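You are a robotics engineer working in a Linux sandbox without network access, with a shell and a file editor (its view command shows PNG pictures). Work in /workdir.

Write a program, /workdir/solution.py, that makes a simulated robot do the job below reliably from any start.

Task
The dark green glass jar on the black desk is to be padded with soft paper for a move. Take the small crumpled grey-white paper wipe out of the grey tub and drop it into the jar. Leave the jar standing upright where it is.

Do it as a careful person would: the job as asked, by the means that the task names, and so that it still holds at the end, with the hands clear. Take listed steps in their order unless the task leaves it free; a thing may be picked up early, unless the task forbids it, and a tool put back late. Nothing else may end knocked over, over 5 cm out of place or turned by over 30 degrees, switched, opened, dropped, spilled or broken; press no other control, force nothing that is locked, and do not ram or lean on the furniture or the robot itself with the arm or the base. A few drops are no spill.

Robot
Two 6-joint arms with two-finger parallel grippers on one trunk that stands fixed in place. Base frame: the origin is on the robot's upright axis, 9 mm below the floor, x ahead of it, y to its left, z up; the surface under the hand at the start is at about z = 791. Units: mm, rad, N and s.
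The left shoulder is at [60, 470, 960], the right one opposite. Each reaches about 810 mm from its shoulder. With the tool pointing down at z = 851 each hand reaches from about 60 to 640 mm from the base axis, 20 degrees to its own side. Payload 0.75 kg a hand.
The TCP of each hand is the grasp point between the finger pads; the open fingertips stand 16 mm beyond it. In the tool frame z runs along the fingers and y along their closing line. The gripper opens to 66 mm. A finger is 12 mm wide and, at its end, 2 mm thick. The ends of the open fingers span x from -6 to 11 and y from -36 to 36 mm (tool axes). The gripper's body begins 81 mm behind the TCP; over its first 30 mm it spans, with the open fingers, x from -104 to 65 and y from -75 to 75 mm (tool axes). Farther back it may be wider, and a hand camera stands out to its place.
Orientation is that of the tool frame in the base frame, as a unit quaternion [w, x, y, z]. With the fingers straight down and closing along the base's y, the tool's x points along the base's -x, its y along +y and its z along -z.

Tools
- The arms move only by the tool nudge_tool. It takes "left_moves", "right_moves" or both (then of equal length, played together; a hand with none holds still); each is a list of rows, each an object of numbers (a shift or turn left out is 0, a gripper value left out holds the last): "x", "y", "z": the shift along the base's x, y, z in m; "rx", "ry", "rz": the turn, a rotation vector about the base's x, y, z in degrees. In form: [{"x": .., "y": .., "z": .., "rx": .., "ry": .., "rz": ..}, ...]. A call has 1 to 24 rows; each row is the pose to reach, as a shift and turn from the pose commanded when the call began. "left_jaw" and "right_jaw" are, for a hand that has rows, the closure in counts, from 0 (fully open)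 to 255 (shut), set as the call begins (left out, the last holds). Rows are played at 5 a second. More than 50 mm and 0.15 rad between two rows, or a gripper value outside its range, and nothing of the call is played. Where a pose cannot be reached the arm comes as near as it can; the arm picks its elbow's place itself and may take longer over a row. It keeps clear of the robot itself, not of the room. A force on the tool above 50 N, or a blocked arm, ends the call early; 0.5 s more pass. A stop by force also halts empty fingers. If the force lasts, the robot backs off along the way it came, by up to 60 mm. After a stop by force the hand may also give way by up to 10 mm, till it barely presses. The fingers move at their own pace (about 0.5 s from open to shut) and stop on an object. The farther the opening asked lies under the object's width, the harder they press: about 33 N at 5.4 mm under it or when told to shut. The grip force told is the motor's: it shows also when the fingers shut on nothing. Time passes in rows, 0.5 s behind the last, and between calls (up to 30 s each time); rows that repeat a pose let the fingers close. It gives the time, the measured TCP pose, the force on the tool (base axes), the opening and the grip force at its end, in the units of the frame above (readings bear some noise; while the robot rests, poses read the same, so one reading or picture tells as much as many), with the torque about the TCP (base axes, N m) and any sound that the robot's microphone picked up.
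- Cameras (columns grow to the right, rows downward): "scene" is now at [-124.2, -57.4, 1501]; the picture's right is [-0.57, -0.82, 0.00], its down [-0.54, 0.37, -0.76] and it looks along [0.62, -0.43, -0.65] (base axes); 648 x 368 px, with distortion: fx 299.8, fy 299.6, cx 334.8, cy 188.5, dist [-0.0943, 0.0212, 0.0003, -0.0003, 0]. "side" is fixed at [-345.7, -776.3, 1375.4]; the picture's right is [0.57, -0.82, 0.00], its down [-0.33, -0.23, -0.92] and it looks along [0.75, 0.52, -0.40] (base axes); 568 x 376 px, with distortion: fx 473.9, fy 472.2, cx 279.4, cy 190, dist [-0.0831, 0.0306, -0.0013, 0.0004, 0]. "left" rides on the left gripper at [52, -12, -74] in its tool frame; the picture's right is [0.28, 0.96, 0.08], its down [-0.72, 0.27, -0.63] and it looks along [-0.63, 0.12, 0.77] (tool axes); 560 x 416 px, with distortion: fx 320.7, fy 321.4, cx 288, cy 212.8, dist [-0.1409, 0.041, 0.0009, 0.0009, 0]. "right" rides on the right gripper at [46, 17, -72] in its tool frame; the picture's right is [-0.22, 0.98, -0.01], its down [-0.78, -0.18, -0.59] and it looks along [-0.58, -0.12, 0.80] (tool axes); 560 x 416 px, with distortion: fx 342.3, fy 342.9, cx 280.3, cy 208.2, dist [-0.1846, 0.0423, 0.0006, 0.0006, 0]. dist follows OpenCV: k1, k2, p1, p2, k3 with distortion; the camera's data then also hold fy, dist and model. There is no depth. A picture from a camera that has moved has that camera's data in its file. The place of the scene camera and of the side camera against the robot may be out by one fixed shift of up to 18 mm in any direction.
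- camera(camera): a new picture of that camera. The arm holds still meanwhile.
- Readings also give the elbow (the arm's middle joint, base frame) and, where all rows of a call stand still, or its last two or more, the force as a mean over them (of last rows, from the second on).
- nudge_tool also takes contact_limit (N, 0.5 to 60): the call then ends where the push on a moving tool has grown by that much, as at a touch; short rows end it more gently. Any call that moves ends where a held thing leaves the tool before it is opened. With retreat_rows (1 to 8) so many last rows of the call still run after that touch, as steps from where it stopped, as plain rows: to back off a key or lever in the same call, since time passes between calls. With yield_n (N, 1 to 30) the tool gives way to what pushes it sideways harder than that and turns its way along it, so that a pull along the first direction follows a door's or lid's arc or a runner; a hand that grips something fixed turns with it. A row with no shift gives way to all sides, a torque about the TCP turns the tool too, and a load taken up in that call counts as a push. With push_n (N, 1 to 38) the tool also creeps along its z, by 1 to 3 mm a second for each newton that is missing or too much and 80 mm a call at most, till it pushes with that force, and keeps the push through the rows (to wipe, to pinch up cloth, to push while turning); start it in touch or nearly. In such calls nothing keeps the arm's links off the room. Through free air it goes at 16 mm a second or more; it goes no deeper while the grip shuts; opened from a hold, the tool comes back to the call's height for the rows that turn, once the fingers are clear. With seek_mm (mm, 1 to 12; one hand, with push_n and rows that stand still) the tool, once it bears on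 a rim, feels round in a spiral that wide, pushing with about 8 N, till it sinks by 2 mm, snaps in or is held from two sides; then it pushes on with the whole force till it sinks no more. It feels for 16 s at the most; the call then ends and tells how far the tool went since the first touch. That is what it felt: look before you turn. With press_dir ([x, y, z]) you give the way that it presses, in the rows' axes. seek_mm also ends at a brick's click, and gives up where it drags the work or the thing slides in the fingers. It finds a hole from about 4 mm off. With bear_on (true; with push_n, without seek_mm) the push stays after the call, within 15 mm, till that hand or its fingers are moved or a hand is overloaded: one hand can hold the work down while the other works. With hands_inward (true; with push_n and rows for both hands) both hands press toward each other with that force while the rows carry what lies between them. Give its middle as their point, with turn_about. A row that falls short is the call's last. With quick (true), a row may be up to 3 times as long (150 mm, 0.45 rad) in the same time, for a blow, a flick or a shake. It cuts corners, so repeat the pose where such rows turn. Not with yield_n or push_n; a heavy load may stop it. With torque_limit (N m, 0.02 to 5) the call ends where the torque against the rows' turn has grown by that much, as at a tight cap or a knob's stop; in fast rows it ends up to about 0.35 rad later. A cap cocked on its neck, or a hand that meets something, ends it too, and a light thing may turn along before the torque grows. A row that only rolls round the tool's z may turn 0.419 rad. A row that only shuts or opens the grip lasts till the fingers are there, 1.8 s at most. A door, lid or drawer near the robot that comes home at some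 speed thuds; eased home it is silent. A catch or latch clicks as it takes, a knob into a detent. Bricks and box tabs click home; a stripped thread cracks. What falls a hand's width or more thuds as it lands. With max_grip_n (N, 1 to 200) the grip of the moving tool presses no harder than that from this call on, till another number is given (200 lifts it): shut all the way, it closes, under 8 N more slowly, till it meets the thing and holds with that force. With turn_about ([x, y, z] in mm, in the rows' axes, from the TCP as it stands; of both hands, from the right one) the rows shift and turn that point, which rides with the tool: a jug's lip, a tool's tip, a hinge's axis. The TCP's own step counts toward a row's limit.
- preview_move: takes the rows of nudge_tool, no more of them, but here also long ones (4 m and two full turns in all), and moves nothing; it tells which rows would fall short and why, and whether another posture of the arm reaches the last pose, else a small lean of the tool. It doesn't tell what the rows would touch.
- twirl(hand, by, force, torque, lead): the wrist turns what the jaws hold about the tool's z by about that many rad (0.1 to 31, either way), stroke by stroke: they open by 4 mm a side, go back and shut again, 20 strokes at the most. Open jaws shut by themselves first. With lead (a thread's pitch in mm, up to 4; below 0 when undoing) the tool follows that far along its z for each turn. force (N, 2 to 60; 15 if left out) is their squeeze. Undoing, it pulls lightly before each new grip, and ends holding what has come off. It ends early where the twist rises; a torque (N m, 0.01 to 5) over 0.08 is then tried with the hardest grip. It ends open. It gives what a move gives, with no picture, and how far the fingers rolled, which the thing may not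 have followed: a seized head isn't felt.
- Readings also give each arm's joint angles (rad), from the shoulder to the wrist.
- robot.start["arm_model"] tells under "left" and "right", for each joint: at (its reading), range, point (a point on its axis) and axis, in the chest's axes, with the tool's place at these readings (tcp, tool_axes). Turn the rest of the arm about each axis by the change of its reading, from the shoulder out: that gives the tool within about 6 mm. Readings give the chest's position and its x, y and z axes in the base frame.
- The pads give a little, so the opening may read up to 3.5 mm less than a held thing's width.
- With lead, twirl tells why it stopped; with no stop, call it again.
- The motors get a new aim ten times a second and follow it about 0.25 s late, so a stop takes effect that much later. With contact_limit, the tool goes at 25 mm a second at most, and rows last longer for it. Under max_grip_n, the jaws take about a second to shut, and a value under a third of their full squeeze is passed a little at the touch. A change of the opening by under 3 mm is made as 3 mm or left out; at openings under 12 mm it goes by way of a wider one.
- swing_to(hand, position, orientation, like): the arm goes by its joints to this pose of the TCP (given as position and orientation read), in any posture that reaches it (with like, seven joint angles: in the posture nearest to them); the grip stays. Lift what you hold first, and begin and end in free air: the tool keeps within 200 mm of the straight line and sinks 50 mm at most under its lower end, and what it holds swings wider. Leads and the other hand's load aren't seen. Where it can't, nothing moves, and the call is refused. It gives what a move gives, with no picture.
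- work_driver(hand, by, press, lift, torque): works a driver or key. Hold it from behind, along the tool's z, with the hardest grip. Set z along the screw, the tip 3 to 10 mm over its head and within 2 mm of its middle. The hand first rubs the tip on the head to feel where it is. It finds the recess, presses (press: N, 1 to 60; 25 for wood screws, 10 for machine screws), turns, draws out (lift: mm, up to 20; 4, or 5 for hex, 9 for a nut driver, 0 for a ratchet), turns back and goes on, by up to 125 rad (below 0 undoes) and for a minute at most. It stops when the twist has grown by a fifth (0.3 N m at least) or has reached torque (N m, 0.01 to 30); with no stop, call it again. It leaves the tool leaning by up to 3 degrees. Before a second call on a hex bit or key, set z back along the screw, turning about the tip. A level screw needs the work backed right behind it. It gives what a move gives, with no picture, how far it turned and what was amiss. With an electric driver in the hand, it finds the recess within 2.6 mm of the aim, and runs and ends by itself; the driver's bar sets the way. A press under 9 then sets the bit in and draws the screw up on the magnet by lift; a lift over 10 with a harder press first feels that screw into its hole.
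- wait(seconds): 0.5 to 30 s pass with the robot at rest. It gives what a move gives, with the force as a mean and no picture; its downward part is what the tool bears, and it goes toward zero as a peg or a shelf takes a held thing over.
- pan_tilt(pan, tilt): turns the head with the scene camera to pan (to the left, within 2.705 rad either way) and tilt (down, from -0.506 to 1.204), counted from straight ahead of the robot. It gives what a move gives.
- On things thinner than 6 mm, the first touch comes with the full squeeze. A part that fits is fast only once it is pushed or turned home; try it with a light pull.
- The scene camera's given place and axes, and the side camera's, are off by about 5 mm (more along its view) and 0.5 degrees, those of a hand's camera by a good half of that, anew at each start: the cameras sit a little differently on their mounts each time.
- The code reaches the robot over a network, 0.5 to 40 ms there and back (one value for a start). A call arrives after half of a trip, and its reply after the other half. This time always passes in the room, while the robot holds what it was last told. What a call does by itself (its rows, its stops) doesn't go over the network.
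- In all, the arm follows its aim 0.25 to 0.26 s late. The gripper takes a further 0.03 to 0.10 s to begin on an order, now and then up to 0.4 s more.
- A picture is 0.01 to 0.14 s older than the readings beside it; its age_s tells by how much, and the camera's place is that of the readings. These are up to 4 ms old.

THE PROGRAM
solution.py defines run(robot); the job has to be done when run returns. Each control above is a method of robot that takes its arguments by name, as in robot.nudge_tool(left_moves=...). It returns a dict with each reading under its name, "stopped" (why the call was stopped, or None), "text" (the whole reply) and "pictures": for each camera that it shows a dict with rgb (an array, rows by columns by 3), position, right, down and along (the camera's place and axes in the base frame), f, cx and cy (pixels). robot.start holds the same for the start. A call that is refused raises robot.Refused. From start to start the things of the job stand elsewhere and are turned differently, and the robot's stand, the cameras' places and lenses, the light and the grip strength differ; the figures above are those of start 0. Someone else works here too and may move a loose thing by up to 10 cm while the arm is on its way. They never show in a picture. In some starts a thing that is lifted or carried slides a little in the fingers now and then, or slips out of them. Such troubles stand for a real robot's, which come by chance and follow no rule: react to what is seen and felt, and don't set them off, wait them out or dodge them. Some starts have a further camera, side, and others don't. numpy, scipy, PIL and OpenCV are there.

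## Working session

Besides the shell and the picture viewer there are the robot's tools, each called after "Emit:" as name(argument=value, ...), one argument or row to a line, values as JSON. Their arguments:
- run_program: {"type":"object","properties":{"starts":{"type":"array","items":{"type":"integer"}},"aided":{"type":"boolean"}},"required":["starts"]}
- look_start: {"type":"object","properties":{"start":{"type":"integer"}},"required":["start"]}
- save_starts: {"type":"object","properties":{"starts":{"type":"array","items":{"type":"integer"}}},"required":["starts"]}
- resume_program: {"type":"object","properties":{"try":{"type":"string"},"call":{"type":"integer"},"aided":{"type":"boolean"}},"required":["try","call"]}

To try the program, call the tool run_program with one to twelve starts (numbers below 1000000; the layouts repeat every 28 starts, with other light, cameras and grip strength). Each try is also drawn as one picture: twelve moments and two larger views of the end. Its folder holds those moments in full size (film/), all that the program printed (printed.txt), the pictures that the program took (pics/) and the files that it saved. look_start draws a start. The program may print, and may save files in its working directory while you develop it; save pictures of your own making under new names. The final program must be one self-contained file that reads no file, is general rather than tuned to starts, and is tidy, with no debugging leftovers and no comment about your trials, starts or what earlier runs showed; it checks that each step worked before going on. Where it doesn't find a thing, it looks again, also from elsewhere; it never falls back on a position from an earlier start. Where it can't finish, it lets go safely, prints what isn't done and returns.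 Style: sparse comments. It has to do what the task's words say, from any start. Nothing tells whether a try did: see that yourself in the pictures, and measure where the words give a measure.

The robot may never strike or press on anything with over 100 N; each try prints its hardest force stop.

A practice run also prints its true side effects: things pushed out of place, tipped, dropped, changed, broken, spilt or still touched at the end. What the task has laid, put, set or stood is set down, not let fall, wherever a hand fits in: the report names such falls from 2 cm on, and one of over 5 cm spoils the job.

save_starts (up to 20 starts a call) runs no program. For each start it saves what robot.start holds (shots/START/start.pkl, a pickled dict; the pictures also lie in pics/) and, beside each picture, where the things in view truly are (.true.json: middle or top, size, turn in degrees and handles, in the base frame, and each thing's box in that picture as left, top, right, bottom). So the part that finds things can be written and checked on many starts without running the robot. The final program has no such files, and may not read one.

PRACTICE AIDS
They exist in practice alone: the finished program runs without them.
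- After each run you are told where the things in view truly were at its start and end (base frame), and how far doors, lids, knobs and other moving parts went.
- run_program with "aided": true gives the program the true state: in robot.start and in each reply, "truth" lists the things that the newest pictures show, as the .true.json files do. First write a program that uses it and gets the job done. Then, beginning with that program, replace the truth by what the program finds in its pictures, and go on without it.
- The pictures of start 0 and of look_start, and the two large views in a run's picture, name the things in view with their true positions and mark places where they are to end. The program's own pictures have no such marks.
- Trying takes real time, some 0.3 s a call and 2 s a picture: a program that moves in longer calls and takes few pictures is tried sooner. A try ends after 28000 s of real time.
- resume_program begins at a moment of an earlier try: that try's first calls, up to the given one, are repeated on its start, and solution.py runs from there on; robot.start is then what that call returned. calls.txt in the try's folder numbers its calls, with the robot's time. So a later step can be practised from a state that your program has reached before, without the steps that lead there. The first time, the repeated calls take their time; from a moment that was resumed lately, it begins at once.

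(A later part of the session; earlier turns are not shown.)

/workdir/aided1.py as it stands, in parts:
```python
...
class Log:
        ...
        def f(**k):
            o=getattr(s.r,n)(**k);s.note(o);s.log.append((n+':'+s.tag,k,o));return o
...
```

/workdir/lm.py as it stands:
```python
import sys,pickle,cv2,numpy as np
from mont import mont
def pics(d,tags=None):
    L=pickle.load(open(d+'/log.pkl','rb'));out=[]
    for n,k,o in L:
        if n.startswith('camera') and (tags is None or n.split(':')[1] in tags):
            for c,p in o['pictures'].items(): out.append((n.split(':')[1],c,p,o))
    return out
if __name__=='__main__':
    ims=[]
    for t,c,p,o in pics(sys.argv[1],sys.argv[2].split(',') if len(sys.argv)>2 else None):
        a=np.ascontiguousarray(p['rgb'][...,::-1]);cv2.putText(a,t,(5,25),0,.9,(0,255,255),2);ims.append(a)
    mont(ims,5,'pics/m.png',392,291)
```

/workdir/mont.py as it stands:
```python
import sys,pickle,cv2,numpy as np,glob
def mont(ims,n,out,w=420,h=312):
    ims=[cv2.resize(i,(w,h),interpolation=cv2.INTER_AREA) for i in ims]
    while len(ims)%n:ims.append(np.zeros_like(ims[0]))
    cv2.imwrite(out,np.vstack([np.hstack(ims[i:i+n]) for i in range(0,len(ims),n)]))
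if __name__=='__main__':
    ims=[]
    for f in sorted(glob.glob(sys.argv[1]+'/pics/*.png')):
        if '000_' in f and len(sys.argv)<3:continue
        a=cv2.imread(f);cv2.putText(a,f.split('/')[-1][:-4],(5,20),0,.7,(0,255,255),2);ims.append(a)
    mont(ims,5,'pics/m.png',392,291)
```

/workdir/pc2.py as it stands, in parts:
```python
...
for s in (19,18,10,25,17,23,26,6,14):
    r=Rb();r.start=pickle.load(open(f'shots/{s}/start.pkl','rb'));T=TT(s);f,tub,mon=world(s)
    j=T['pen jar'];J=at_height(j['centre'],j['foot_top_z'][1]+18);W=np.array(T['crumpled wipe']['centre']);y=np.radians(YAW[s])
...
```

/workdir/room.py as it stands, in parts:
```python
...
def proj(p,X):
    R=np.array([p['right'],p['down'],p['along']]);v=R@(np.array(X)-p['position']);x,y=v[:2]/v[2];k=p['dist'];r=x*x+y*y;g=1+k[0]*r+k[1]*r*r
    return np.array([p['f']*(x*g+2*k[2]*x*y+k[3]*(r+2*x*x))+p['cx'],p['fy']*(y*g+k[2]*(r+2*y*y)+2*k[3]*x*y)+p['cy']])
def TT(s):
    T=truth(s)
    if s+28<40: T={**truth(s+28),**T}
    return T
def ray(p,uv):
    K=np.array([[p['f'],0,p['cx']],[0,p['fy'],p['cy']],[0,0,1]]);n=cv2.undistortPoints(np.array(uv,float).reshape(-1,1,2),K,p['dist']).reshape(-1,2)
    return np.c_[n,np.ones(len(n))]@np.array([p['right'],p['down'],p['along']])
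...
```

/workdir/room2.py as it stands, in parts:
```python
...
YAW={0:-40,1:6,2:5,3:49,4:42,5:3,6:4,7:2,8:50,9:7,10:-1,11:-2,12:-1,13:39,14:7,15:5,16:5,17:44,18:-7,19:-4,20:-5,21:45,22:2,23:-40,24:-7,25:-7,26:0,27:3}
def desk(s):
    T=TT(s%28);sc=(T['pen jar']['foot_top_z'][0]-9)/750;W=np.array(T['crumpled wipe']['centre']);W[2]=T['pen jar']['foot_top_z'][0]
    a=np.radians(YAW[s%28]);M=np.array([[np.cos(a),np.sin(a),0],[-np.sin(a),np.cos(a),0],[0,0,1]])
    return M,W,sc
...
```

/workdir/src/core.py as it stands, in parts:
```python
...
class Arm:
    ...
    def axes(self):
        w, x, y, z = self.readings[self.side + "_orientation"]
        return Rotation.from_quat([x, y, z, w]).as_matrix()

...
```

View /workdir/pics/m.png

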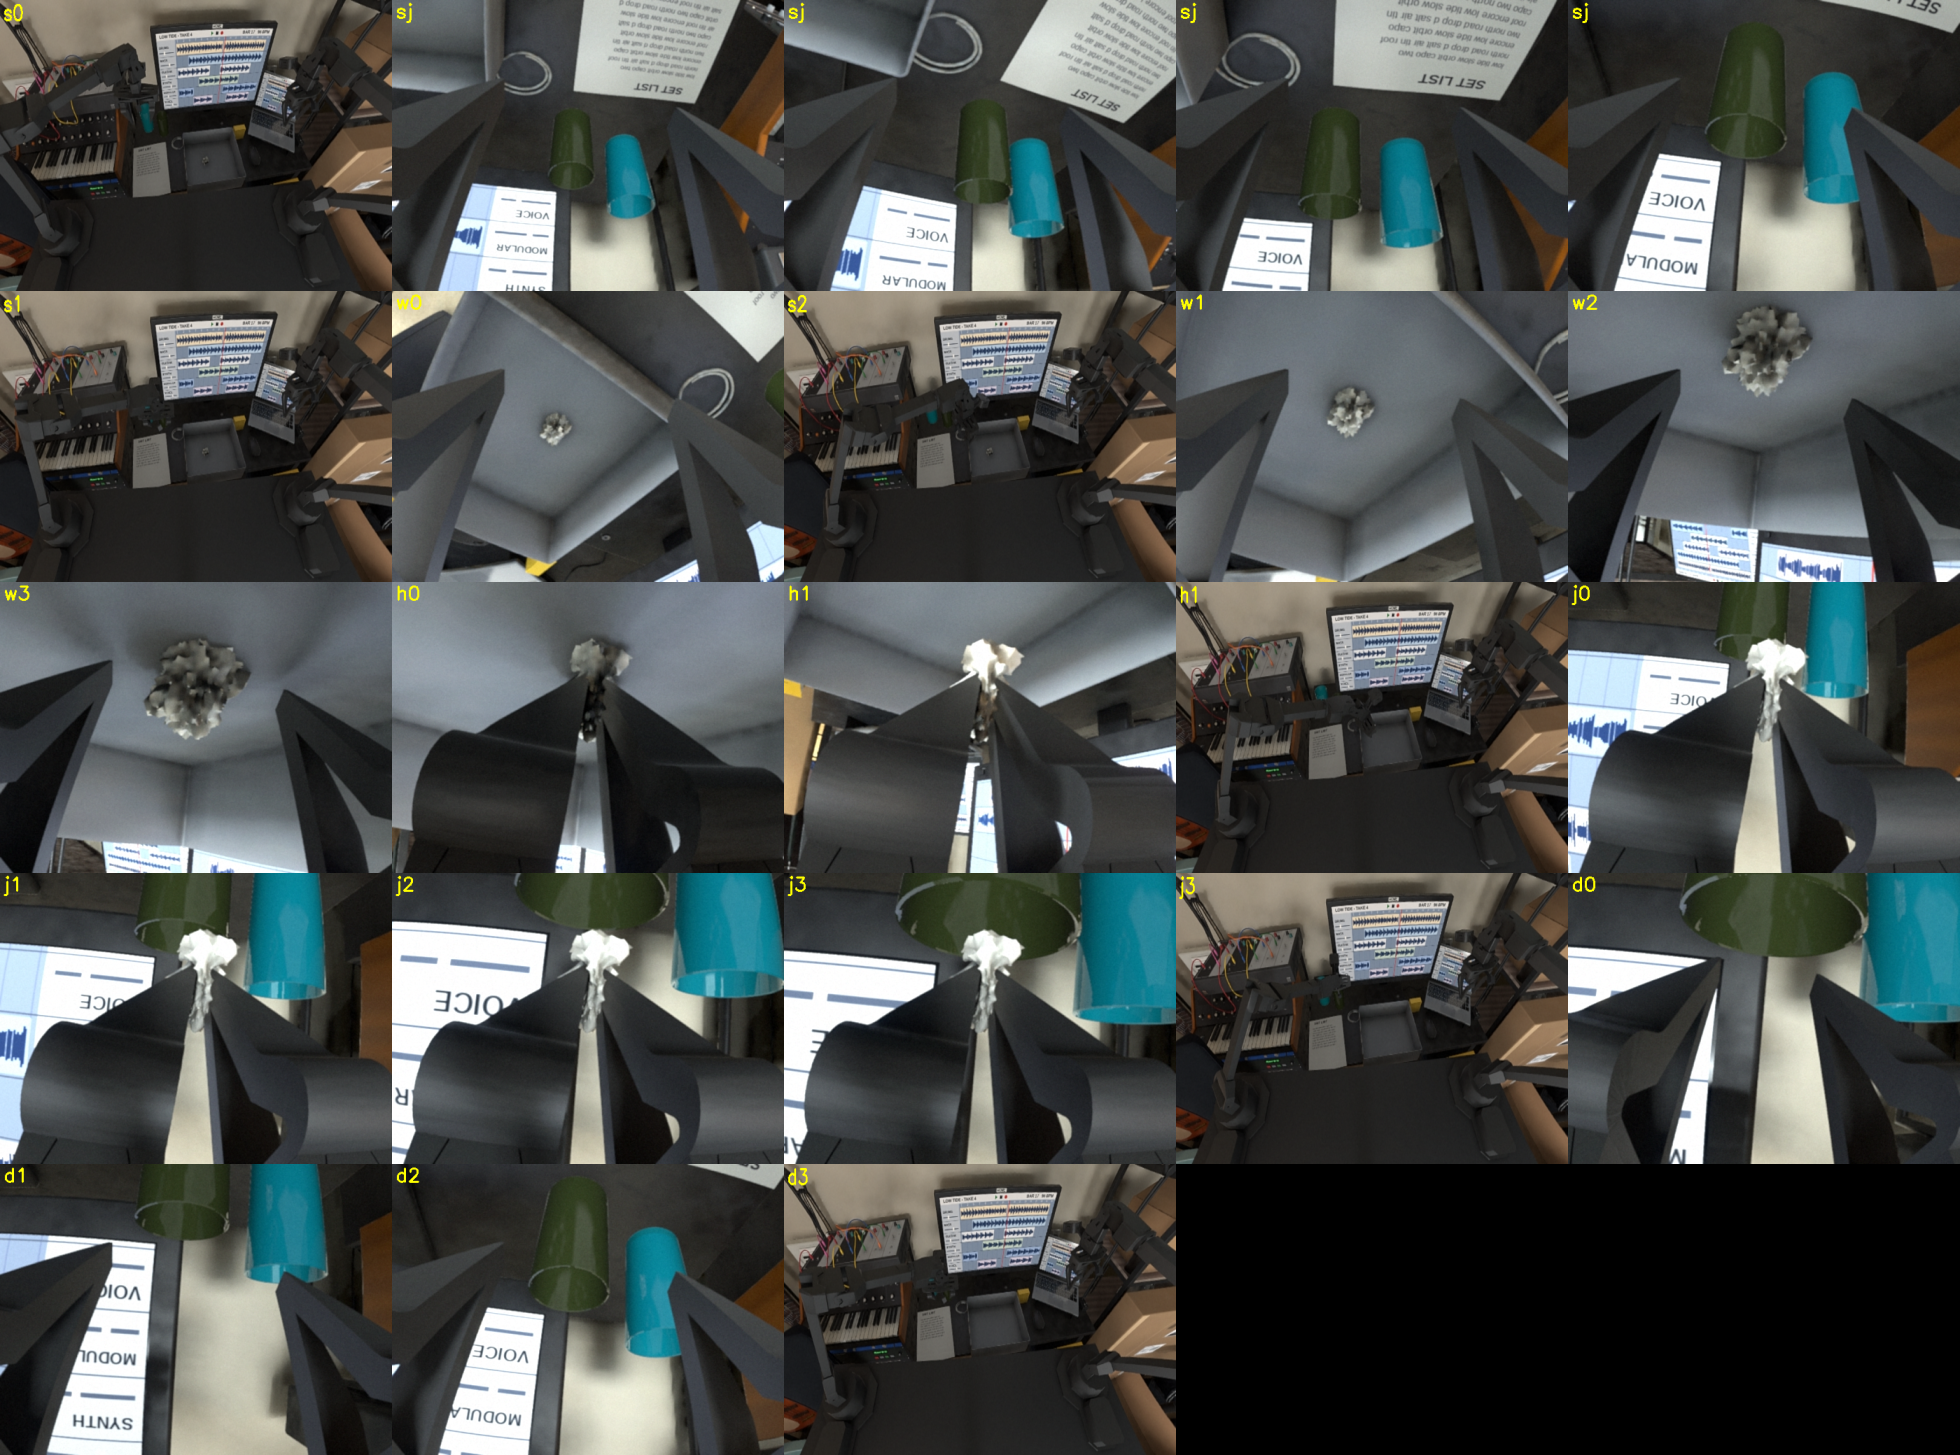

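```bash
cd /workdir && cat > sm.py <<'E'
import sys,pickle,cv2,numpy as np
from mont import mont
ims=[]
for s in eval(sys.argv[1]):
    d=pickle.load(open(f'shots/{s}/start.pkl','rb'));p=d['pictures']['scene']
    a=np.ascontiguousarray((255*(p['rgb'][...,::-1]/255.)**.7).astype(np.uint8));cv2.putText(a,f"{s} {a.shape[1]}x{a.shape[0]} f{p['f']:.0f}",(5,20),0,.6,(0,255,255),2);ims.append(a)
mont(ims,3,'pics/m.png',648,368)
E
python3 sm.py "range(12)"
```

```text
(no output)
```

View /workdir/pics/m.png

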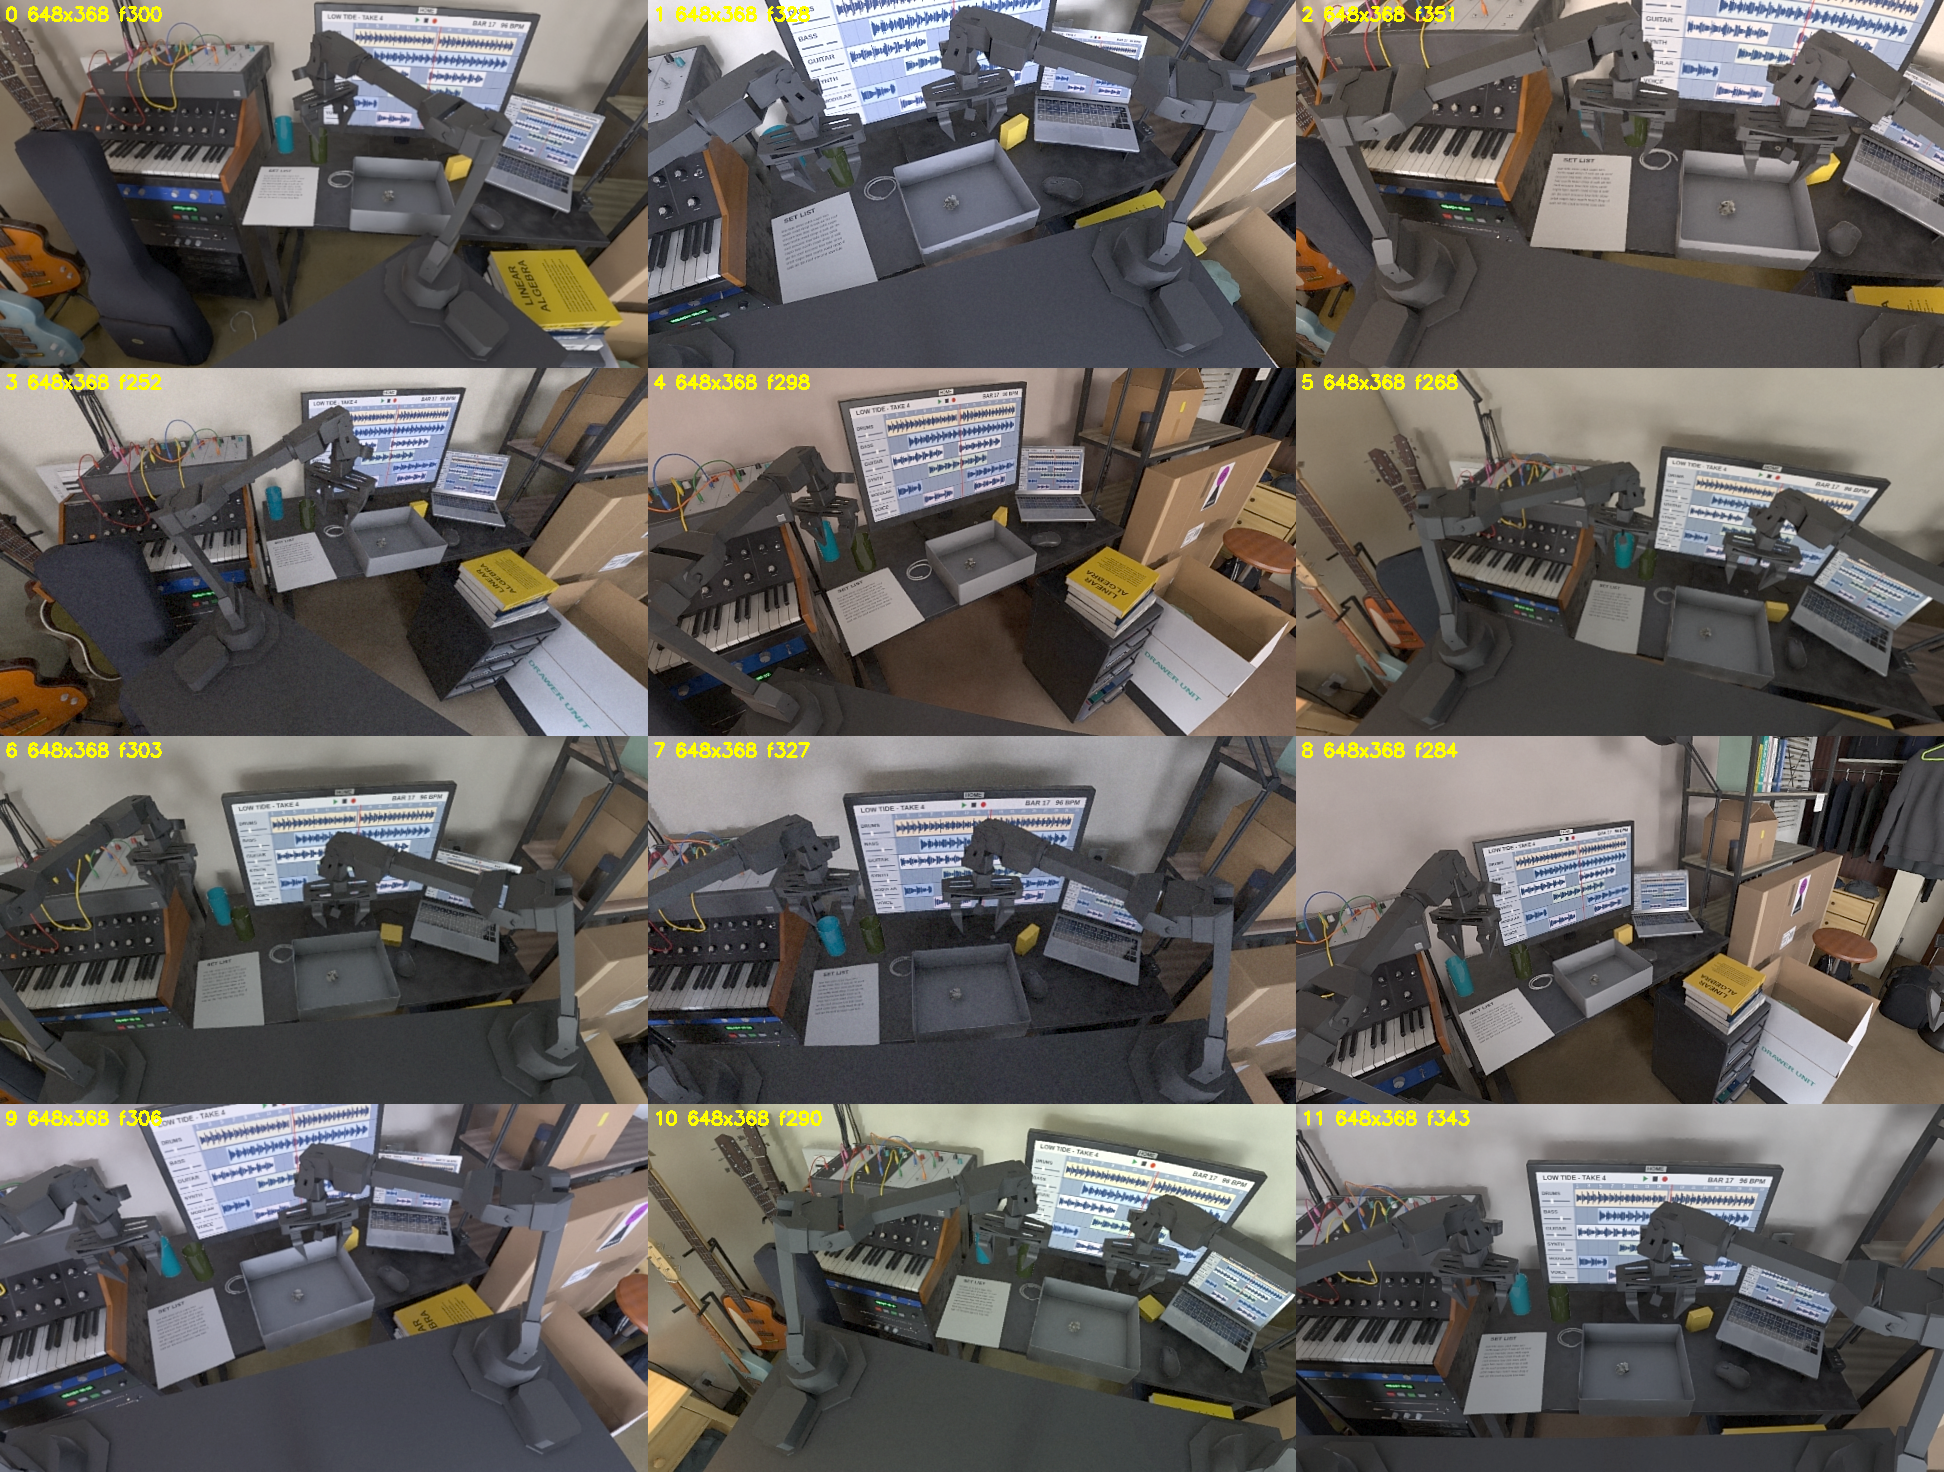

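```bash
cd /workdir && cat > t1.py <<'E'
from room2 import *
for s in range(28):
    M,W,sc=desk(s);T=TT(s);f=lambda n:((np.array(T[n]['centre'])-W)@M.T/sc)[:2].round() if n in T else None
    d=pickle.load(open(f'shots/{s}/start.pkl','rb'));sy=470 if s not in(0,20,23) else -470
    J=np.array(T['pen jar']['centre'])
    print(s,YAW[s],'%.2f'%sc,'jar',f('pen jar'),'gl',f('drinking glass'),'sh',((np.array([60,sy,0])-W)@M.T/sc)[:2].round(),'J',J[:2].round(),'W',W.round(),'L',np.round(d['left_position']),'R',np.round(d['right_position']))
E
python3 t1.py; ls runs/004_start26 runs/004_start26/film; tail -5 runs/004_start26/out.txt; tail -5 runs/004_start17/out.txt
```

```text
0 -40 1.04 jar [194. 251.] gl None sh [-335.  -74.] J [ 700. -565.] W [ 377. -635.  791.] L [ 397.  470. 1122.] R [ 385. -401. 1128.]
1 6 1.00 jar [202. 253.] gl None sh [-250.  622.] J [547. 150.] W [ 373. -122.  758.] L [ 273.   98. 1068.] R [ 317. -159. 1068.]
2 5 1.00 jar [220. 248.] gl None sh [-289.  616.] J [600. 148.] W [ 402. -119.  760.] L [ 272.  102. 1071.] R [ 261. -127. 1071.]
3 49 1.04 jar [202. 268.] gl None sh [-299.  551.] J [626. 671.] W [699. 328. 792.] L [ 284.  309. 1184.] R [ 300. -470. 1158.]
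4 42 1.04 jar [188. 314.] gl None sh [-300.  591.] J [632. 596.] W [705. 221. 792.] L [ 374.  461. 1107.] R [ 301. -470. 1157.]
5 3 0.91 jar [227. 252.] gl [273. 362.] sh [-320.  677.] J [579. 109.] W [ 384. -132.  694.] L [ 324.  143. 1040.] R [ 325. -142. 1041.]
6 4 0.90 jar [235. 297.] gl None sh [-318.  601.] J [577. 232.] W [384. -50. 685.] L [ 443.  314. 1028.] R [347. -67. 983.]
7 2 0.90 jar [223. 263.] gl None sh [-333.  570.] J [571. 211.] W [378. -33. 685.] L [ 354.  222. 1034.] R [ 346.  -74. 1006.]
8 50 1.04 jar [209. 201.] gl None sh [-317.  557.] J [694. 650.] W [714. 350. 787.] L [ 297.  452. 1187.] R [ 300. -470. 1158.]
9 7 0.94 jar [222. 269.] gl None sh [-339.  615.] J [625. 211.] W [448. -67. 717.] L [ 344.  238. 1045.] R [ 332. -124. 1019.]
10 -1 0.91 jar [217. 218.] gl None sh [-422.  646.] J [635.  70.] W [ 434. -125.  692.] L [ 340.   98. 1029.] R [ 379. -176.  990.]
11 -2 0.91 jar [216. 205.] gl None sh [-422.  587.] J [629. 102.] W [426. -78. 693.] L [ 362.  209. 1018.] R [ 334. -118. 1019.]
12 -1 1.02 jar [192. 281.] gl None sh [-301.  576.] J [557. 161.] W [ 356. -122.  773.] L [ 269.  109. 1084.] R [ 274.  -96. 1084.]
13 39 1.05 jar [224. 315.] gl None sh [-270.  559.] J [623. 597.] W [648. 193. 795.] L [ 375.  411. 1110.] R [ 300. -470. 1158.]
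14 7 0.92 jar [229. 286.] gl None sh [-294.  535.] J [563. 302.] W [387.  16. 696.] L [ 392.  422. 1051.] R [354. -10. 993.]
15 5 1.02 jar [218. 212.] gl None sh [-455.  464.] J [767. 273.] W [564.  38. 775.] L [ 274.  226. 1143.] R [ 287.  -47. 1086.]
16 5 1.03 jar [210. 296.] gl None sh [-474.  505.] J [777. 317.] W [589.  -4. 778.] L [ 337.  248. 1091.] R [ 377. -652. 1075.]
17 44 0.91 jar [333. 321.] gl None sh [-198.  391.] J [450. 759.] W [435. 340. 688.] L [ 290.  430. 1067.] R [ 289.   23. 1006.]
18 -7 0.93 jar [220. 326.] gl None sh [-439.  636.] J [631. 110.] W [ 392. -165.  704.] L [ 263.  124. 1094.] R [ 310. -171. 1088.]
19 -4 0.93 jar [196. 387.] gl None sh [-371.  686.] J [567. 155.] W [ 360. -192.  708.] L [ 339.  101. 1040.] R [ 318. -156. 1062.]
20 -5 1.03 jar [206. 283.] gl None sh [-389.   43.] J [ 690. -278.] W [ 454. -549.  779.] L [ 399.  470. 1092.] R [ 373. -468. 1094.]
21 45 1.04 jar [201. 258.] gl None sh [-260.  525.] J [594. 613.] W [636. 276. 787.] L [ 290.  302. 1188.] R [ 300. -470. 1158.]
22 2 0.93 jar [229. 168.] gl [270. 364.] sh [-298.  587.] J [565.  96.] W [357. -68. 709.] L [ 329.  133. 1036.] R [ 320. -151. 1059.]
23 -40 1.02 jar [320. 336.] gl None sh [-336.  327.] J [ 580. -894.] W [ 108. -947.  776.] L [ 396.  470. 1112.] R [ 146. -725. 1110.]
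24 -7 1.02 jar [240. 304.] gl None sh [-411.  499.] J [693. 192.] W [413. -85. 772.] L [ 264.  121. 1084.] R [ 273. -100. 1082.]
25 -7 0.93 jar [221. 184.] gl None sh [-423.  613.] J [606.   2.] W [ 381. -143.  706.] L [ 337.  108. 1006.] R [ 345. -237. 1072.]
26 0 1.01 jar [258. 303.] gl None sh [-315.  599.] J [640. 170.] W [ 379. -137.  769.] L [ 265.  119. 1079.] R [ 268. -112. 1114.]
27 3 0.91 jar [212. 279.] gl None sh [-370.  606.] J [606. 200.] W [426. -64. 693.] L [ 302.  187. 1078.] R [ 280.  -76. 1059.]
runs/004_start26:
calls.txt
film
film.png
log.pkl
out.txt
pics
printed.txt
solution.py

runs/004_start26/film:
00_0s.png
01_4s.png
02_9s.png
03_9s.png
04_10s.png
05_13s.png
06_18s.png
07_26s.png
08_29s.png
09_29s.png
10_34s.png
11_34s.png
rel 28.21578652365745
  mv [490. 170. 959.] err [-2.  -2.6  8. ] F 16 [0.59, 0.2, 0.0, 1.83, 0.22, 0.36, -0.27] [] False 31.5
j0 left [495. 171. 953.] [640. 170. 894.] in hand [ 7.4  7.3 12.2] 3.5
  mv [566.9 229.2 948.4] err [ -8.1 -15.   12.2] F 28 [0.39, 0.32, 0.0, 1.68, 0.6, 0.44, -0.78] [] False 33.2
j1 left [567. 220. 948.] [640. 170. 894.] in hand [ 7.3  9.9 10.4] 3.5
h1 left [371. 363. 846.] [450. 759. 800.] in hand [ 3.4  0.9 16.1] 7.3
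h1 scene [371. 363. 847.] [450. 759. 800.] in hand [ 3.3  0.9 15.1] 7.3
rel 16.706041681718233
  mv [342.1 654.8 865. ] err [ 3.8 -2.6  3.1] F 12 [-0.84, 0.03, 0.0, 2.68, 2.25, 0.62, -2.73] [] False 33.4
j0 left [358. 656. 857.] [450. 759. 800.] in hand [ 1.6  0.8 16.8] 7.3
```

```bash
cd /workdir && cat > t2.py <<'E'
from lm import *
g=lambda a:np.ascontiguousarray((255*(a/255.)**.55).astype(np.uint8))
import glob
ims=[]
for s in (26,17):
    d=f'runs/004_start{s}'
    ims.append(g(cv2.imread(sorted(glob.glob(d+'/film/*.png'))[-1])))
    P=pics(d,['s2']);ims.append(g(P[0][2]['rgb'][...,::-1]))
    print(ims[-2].shape)
mont(ims,2,'pics/m.png',972,600)
E
python3 t2.py; tail -3 runs/004_start26/calls.txt | cut -c1-300; cat runs/004_start26/printed.txt runs/004_start17/printed.txt
```

```text
(400, 640, 3)
(400, 640, 3)
33 33.2 s nudge_tool
34 33.2 s camera
35 34.2 s nudge_tool
the left arm was stopped in row 3 (left hand): the arm was blocked; the commanded pose is now the measured one
the left arm was stopped in row 5 (left hand): the arm was blocked; the commanded pose is now the measured one
```

View /workdir/pics/m.png

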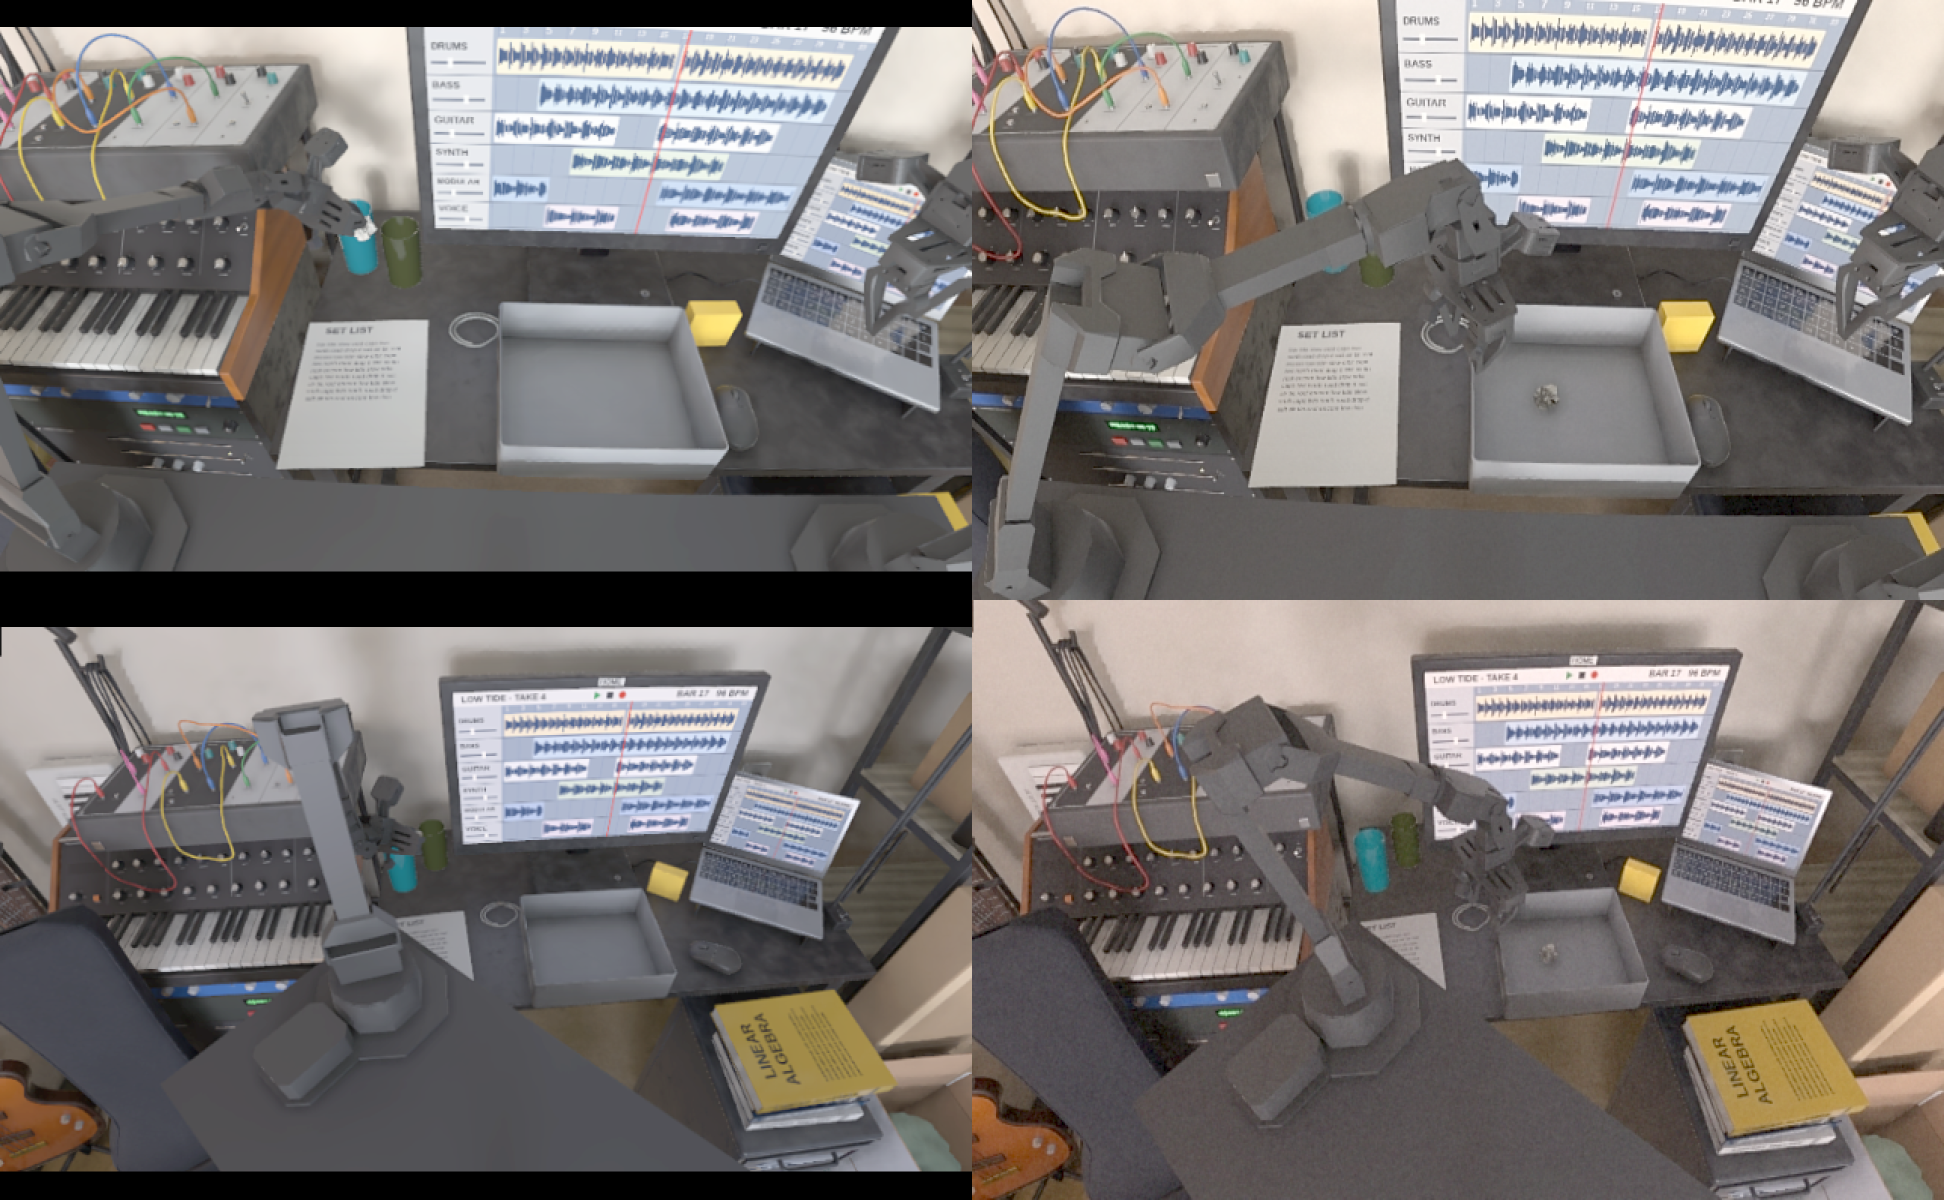

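```bash
cd /workdir && cat > t3.py <<'E'
from room2 import *
from mont import mont
import sys
g=lambda a:np.ascontiguousarray((255*(a/255.)**.55).astype(np.uint8))
PTS=eval(sys.argv[2])
ims=[]
for s,c in eval(sys.argv[1]):
    p=pickle.load(open(f'shots/{s}/start.pkl','rb'))['pictures'][c];M,W,sc=desk(s);f=lambda q:W+sc*M.T@np.array(q,float)
    u=proj(p,f((170,420,240)));r=int(300*p['f']/np.linalg.norm(f((170,420,240))-p['position']));k=245/r
    A=np.array([[k,0,245-k*u[0]],[0,k,245-k*u[1]]]);a=cv2.warpAffine(g(p['rgb'][...,::-1]),A,(490,490),flags=cv2.INTER_CUBIC)
    for q in PTS:
        v=A@np.r_[proj(p,f(q)),1];cv2.circle(a,tuple(np.round(v).astype(int)),3,(0,0,255),1)
    cv2.putText(a,f'{s}{c}',(5,20),0,.6,(0,255,255),2);ims.append(a)
    pickle.dump(A,open(f'/tmp/A_{s}{c}.pkl','wb'))
mont(ims,4,'pics/m.png',490,490)
E
python3 - <<'E'
import pickle
print([s for s in range(40) if 'side' in pickle.load(open(f'/workdir/shots/{s}/start.pkl','rb'))['pictures']])
E
python3 t3.py "[(0,'scene'),(20,'scene'),(23,'scene'),(28,'scene'),(16,'scene'),(10,'scene'),(25,'scene'),(3,'scene'),(0,'side'),(16,'side'),(4,'side'),(18,'scene')]" "[(138,456,371),(138,456,290),(271,267,109),(271,267,540),(-71,507,115),(197,507,251)]"
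```

```text
[0, 1, 2, 3, 4, 5, 6, 7, 8, 9, 10, 11, 12, 13, 14, 15, 16, 17, 18, 19, 20, 21, 22, 23, 24, 25, 26, 27, 28, 29, 30, 31, 32, 33, 34, 35, 36, 37, 38, 39]
```

View /workdir/pics/m.png

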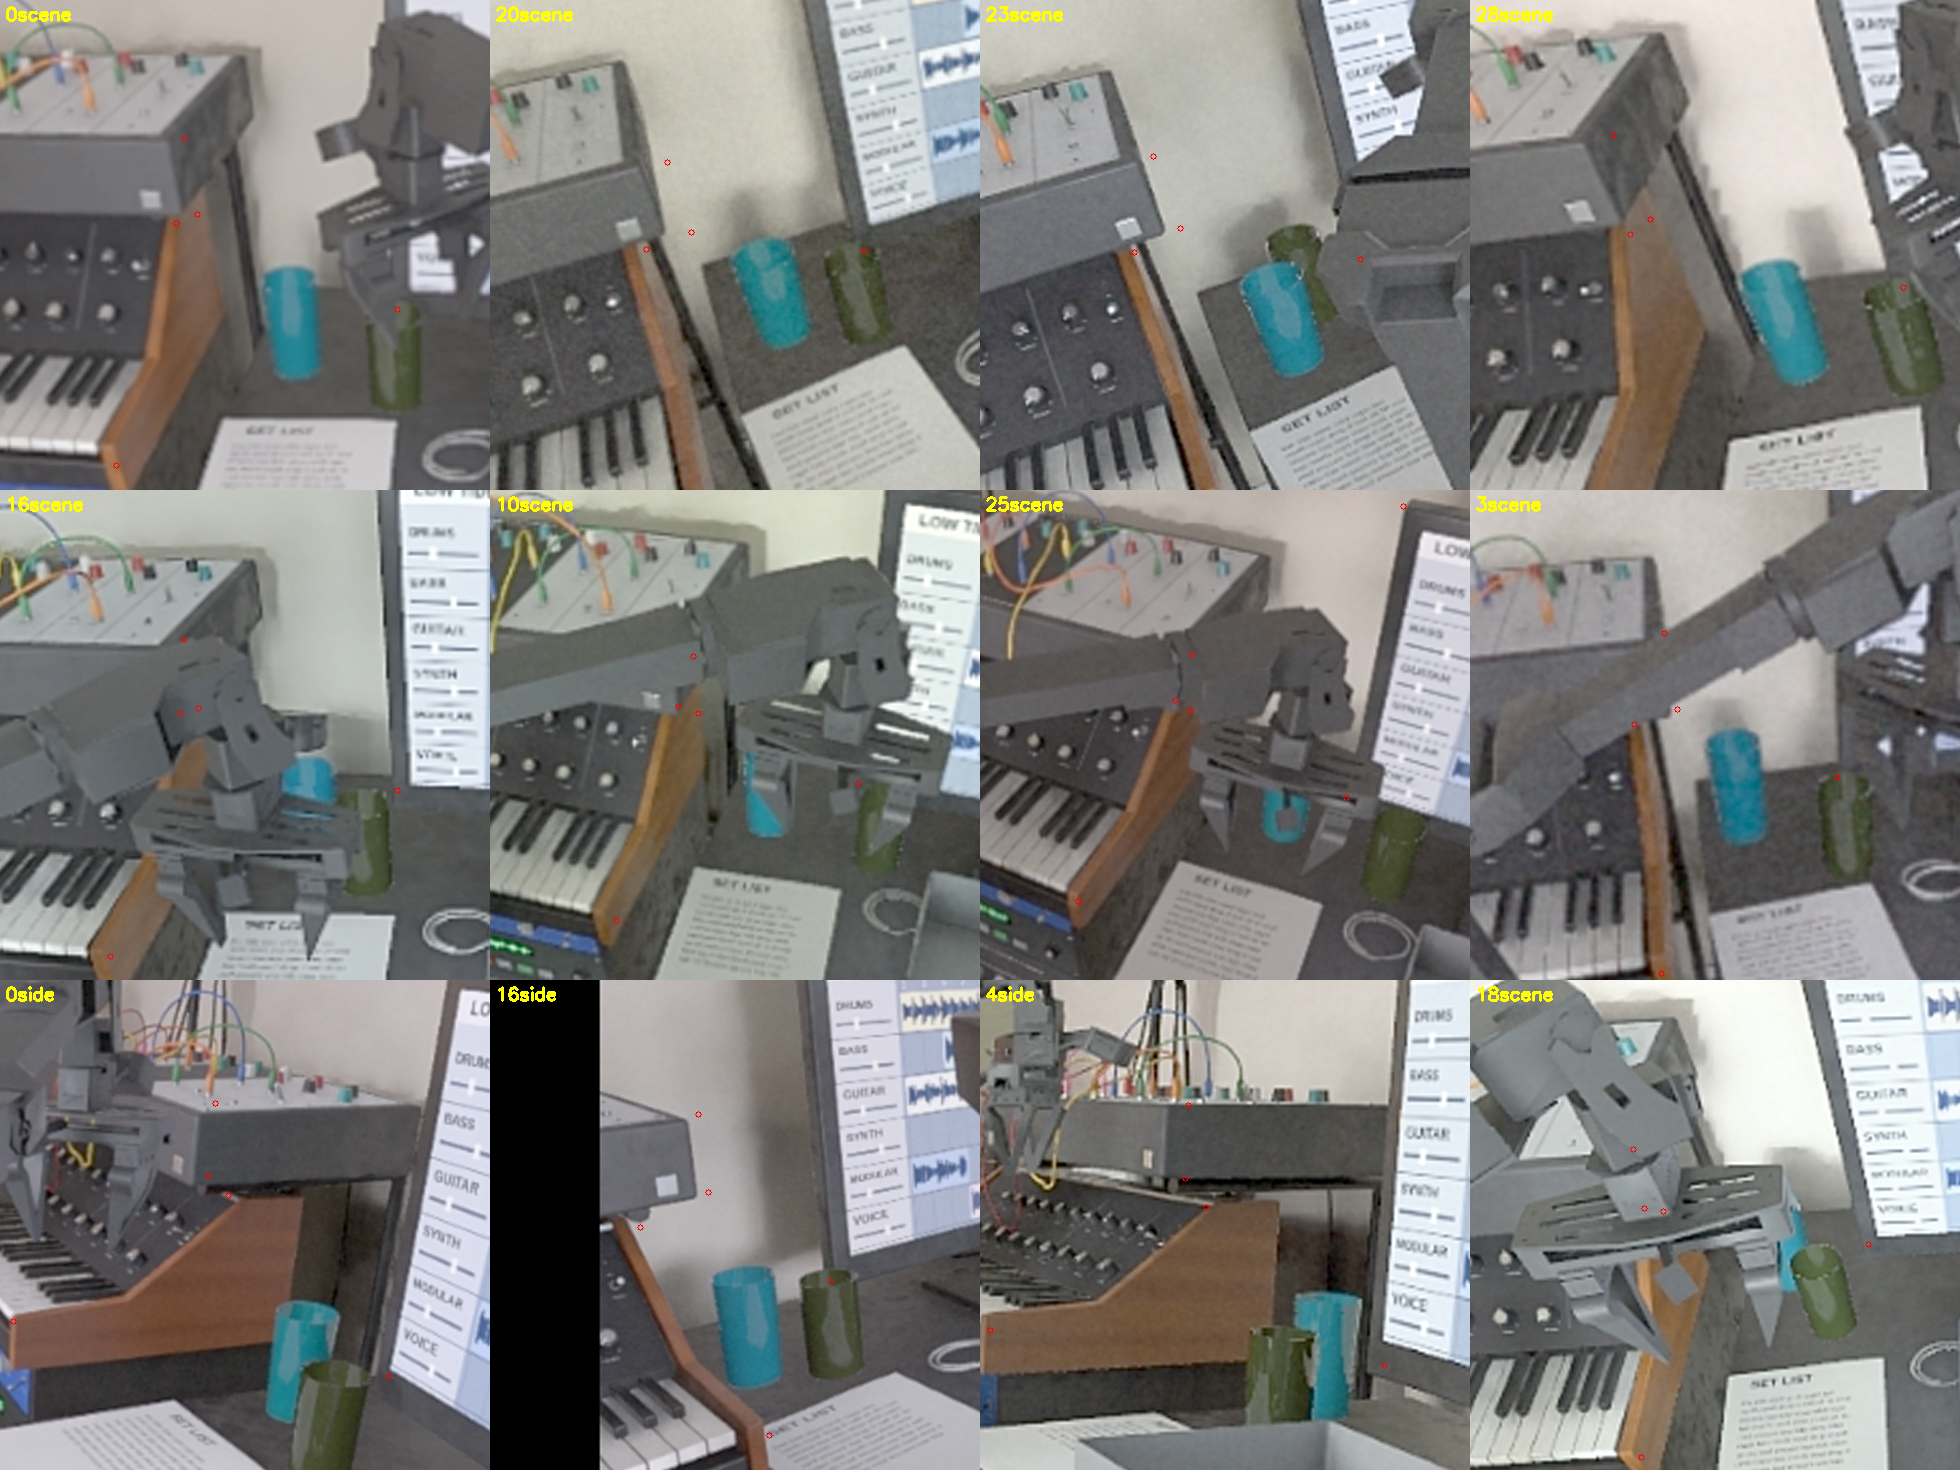

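```bash
cd /workdir && cat > t4.py <<'E'
from room2 import *
def tri(obs):
    A=np.zeros((3,3));b=np.zeros(3);L=[]
    for s,c,uv in obs:
        p=pickle.load(open(f'shots/{s}/start.pkl','rb'))['pictures'][c];M,W,sc=desk(s);Af=pickle.load(open(f'/tmp/A_{s}{c}.pkl','rb'))
        uv=(np.array(uv)%490-Af[:,2])/Af[0,0]
        d=M@ray(p,uv)[0];d/=np.linalg.norm(d);o=M@(p['position']-W)/sc;Q=np.eye(3)-np.outer(d,d);A+=Q;b+=Q@o;L.append((Q,o))
    x=np.linalg.solve(A,b);return x,[round(float(np.linalg.norm(Q@(x-o)))) for Q,o in L]
S='scene';D='side'
print('top',tri([(0,S,(170,138)),(20,S,(632,165)),(23,S,(1132,163)),(28,S,(1592,143)),(0,D,(195,1108)),(16,D,(683,1122)),(4,D,(1160,1105))]))
print('bot',tri([(0,S,(178,212)),(20,S,(660,235)),(23,S,(1160,235)),(28,S,(1617,220)),(0,D,(192,1183)),(16,D,(693,1200)),(4,D,(1160,1178))]))
print('back',tri([(0,S,(243,55)),(20,S,(625,62)),(23,S,(1112,70)),(28,S,(1668,32)),(0,D,(415,1105)),(16,S,(255,560)),(10,S,(748,542))]))
print('screen bl',tri([(20,S,(866,226)),(16,S,(405,785)),(18,S,(1878,1236)),(0,D,(392,1362)),(16,D,(850,1258)),(4,D,(1383,1340)),(0,S,(409,290))]))
print('mon bl',tri([(20,S,(853,248)),(18,S,(1862,1257)),(16,D,(832,1283)),(4,D,(1370,1363)),(0,D,(377,1380))]))
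print('screen tl',tri([(10,S,(902,503)),(25,S,(1420,530)),(0,D,(462,987))]))
print('syn knee',tri([(0,S,(160,355)),(20,S,(678,385)),(0,D,(130,1298)),(4,D,(1110,1297)),(16,D,(695,1365))]))
E
python3 t4.py
cat > t5.py <<'E'
from room2 import *
from fr import pose
exec(open('src/core.py').read())
class Rb:pass
for s in (26,17):
    L=pickle.load(open(f'runs/004_start{s}/log.pkl','rb'));r=Rb();r.start=L[0][2];o=L[-1][2];a=Arm(r,'left',dict(r.start));a.readings.update(o)
    M,W,sc=desk(s);f=lambda p:(p-W)@M.T/sc
    print(s,'tcp',f(a.position),'wrist',f(a.position-a.hand*a.axes[:,2]),'elbow',f(np.array(o['left_elbow'])),'rail',f(a.position+a.axes@[0,75,-85]),'mount',f(a.position+a.axes@[-104,0,-105]),o['left_contact_force'],o['left_joint angles'],a.hand,a.upper,a.fore)
print(r.start['arm_model']['left'])
E
python3 t5.py
```

```text
top (array([125.4, 475.9, 371.5]), [10, 14, 3, 5, 9, 4, 10])
bot (array([129. , 478.3, 290.8]), [6, 11, 4, 7, 14, 5, 9])
back (array([425.7, 474.1, 371.8]), [3, 9, 6, 5, 17, 10, 7])
screen bl (array([256. , 250.3, 139.3]), [17, 11, 5, 5, 5, 2, 5])
mon bl (array([260.7, 274.5, 109.1]), [16, 11, 4, 1, 7])
screen tl (array([264.4, 247.8, 515.6]), [6, 7, 11])
syn knee (array([ 83.7, 512.4, 140.1]), [6, 10, 12, 7, 7])
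26 tcp [183.9 342.6 184.7] wrist [ 78.7 436.8 322.2] elbow [-169.7  538.8  446.1] rail [187.8 438.5 242.3] mount [183.1 345.8 330.5] [10.8, -3.8, 0.4] [0.391, 0.351, 0.0, 1.655, 0.6, 0.435, -0.778] 199.71464643335503 305.87870144879327 299.9900998366446
17 tcp [223.5 359.9 182.6] wrist [ 68.7 450.7 311.1] elbow [-69.1 419.9 610.8] rail [199.  470.3 236.3] mount [200.6 375.1 343.5] [3.9, 6.7, -3.0] [-0.986, 0.208, 0.0, 2.496, 2.058, 0.674, -2.651] 199.80585577004496 305.84533673083854 300.01871608284705
{'at': [0.17174, -0.41103, 0.0, 1.95617, 0.0, 1.60431, 0.17034], 'range': [[-3.05433, 3.05433], [-1.81514, 1.22173], [0.0, 0.0], [0.03491, 3.10669], [-3.05433, 3.05433], [-1.8326, 2.19911], [-3.05433, 3.05433]], 'point': [[60.0, 470.0, -48.0], [60.0, 470.0, 0.0], [60.0, 470.0, 0.0], [-4.3, 481.2, 298.8], [192.7, 447.0, 303.9], [291.2, 429.9, 306.5], [290.4, 430.0, 201.7]], 'axis': [[0.0, 0.0, -1.0], [0.1709, 0.9853, 0.0], [0.0, 0.0, 0.0], [0.1709, 0.9853, 0.0], [-0.985, 0.1709, -0.0256], [0.1709, 0.9853, 0.0], [0.0078, -0.0013, 1.0]], 'slides': [False, False, False, False, False, False, False], 'tcp': [289.7, 430.2, 106.7], 'tool_axes': [[-1.0, 0.0006, 0.007], [0.0007, 1.0, 0.0013], [-0.007, 0.0013, -1.0]]}
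```

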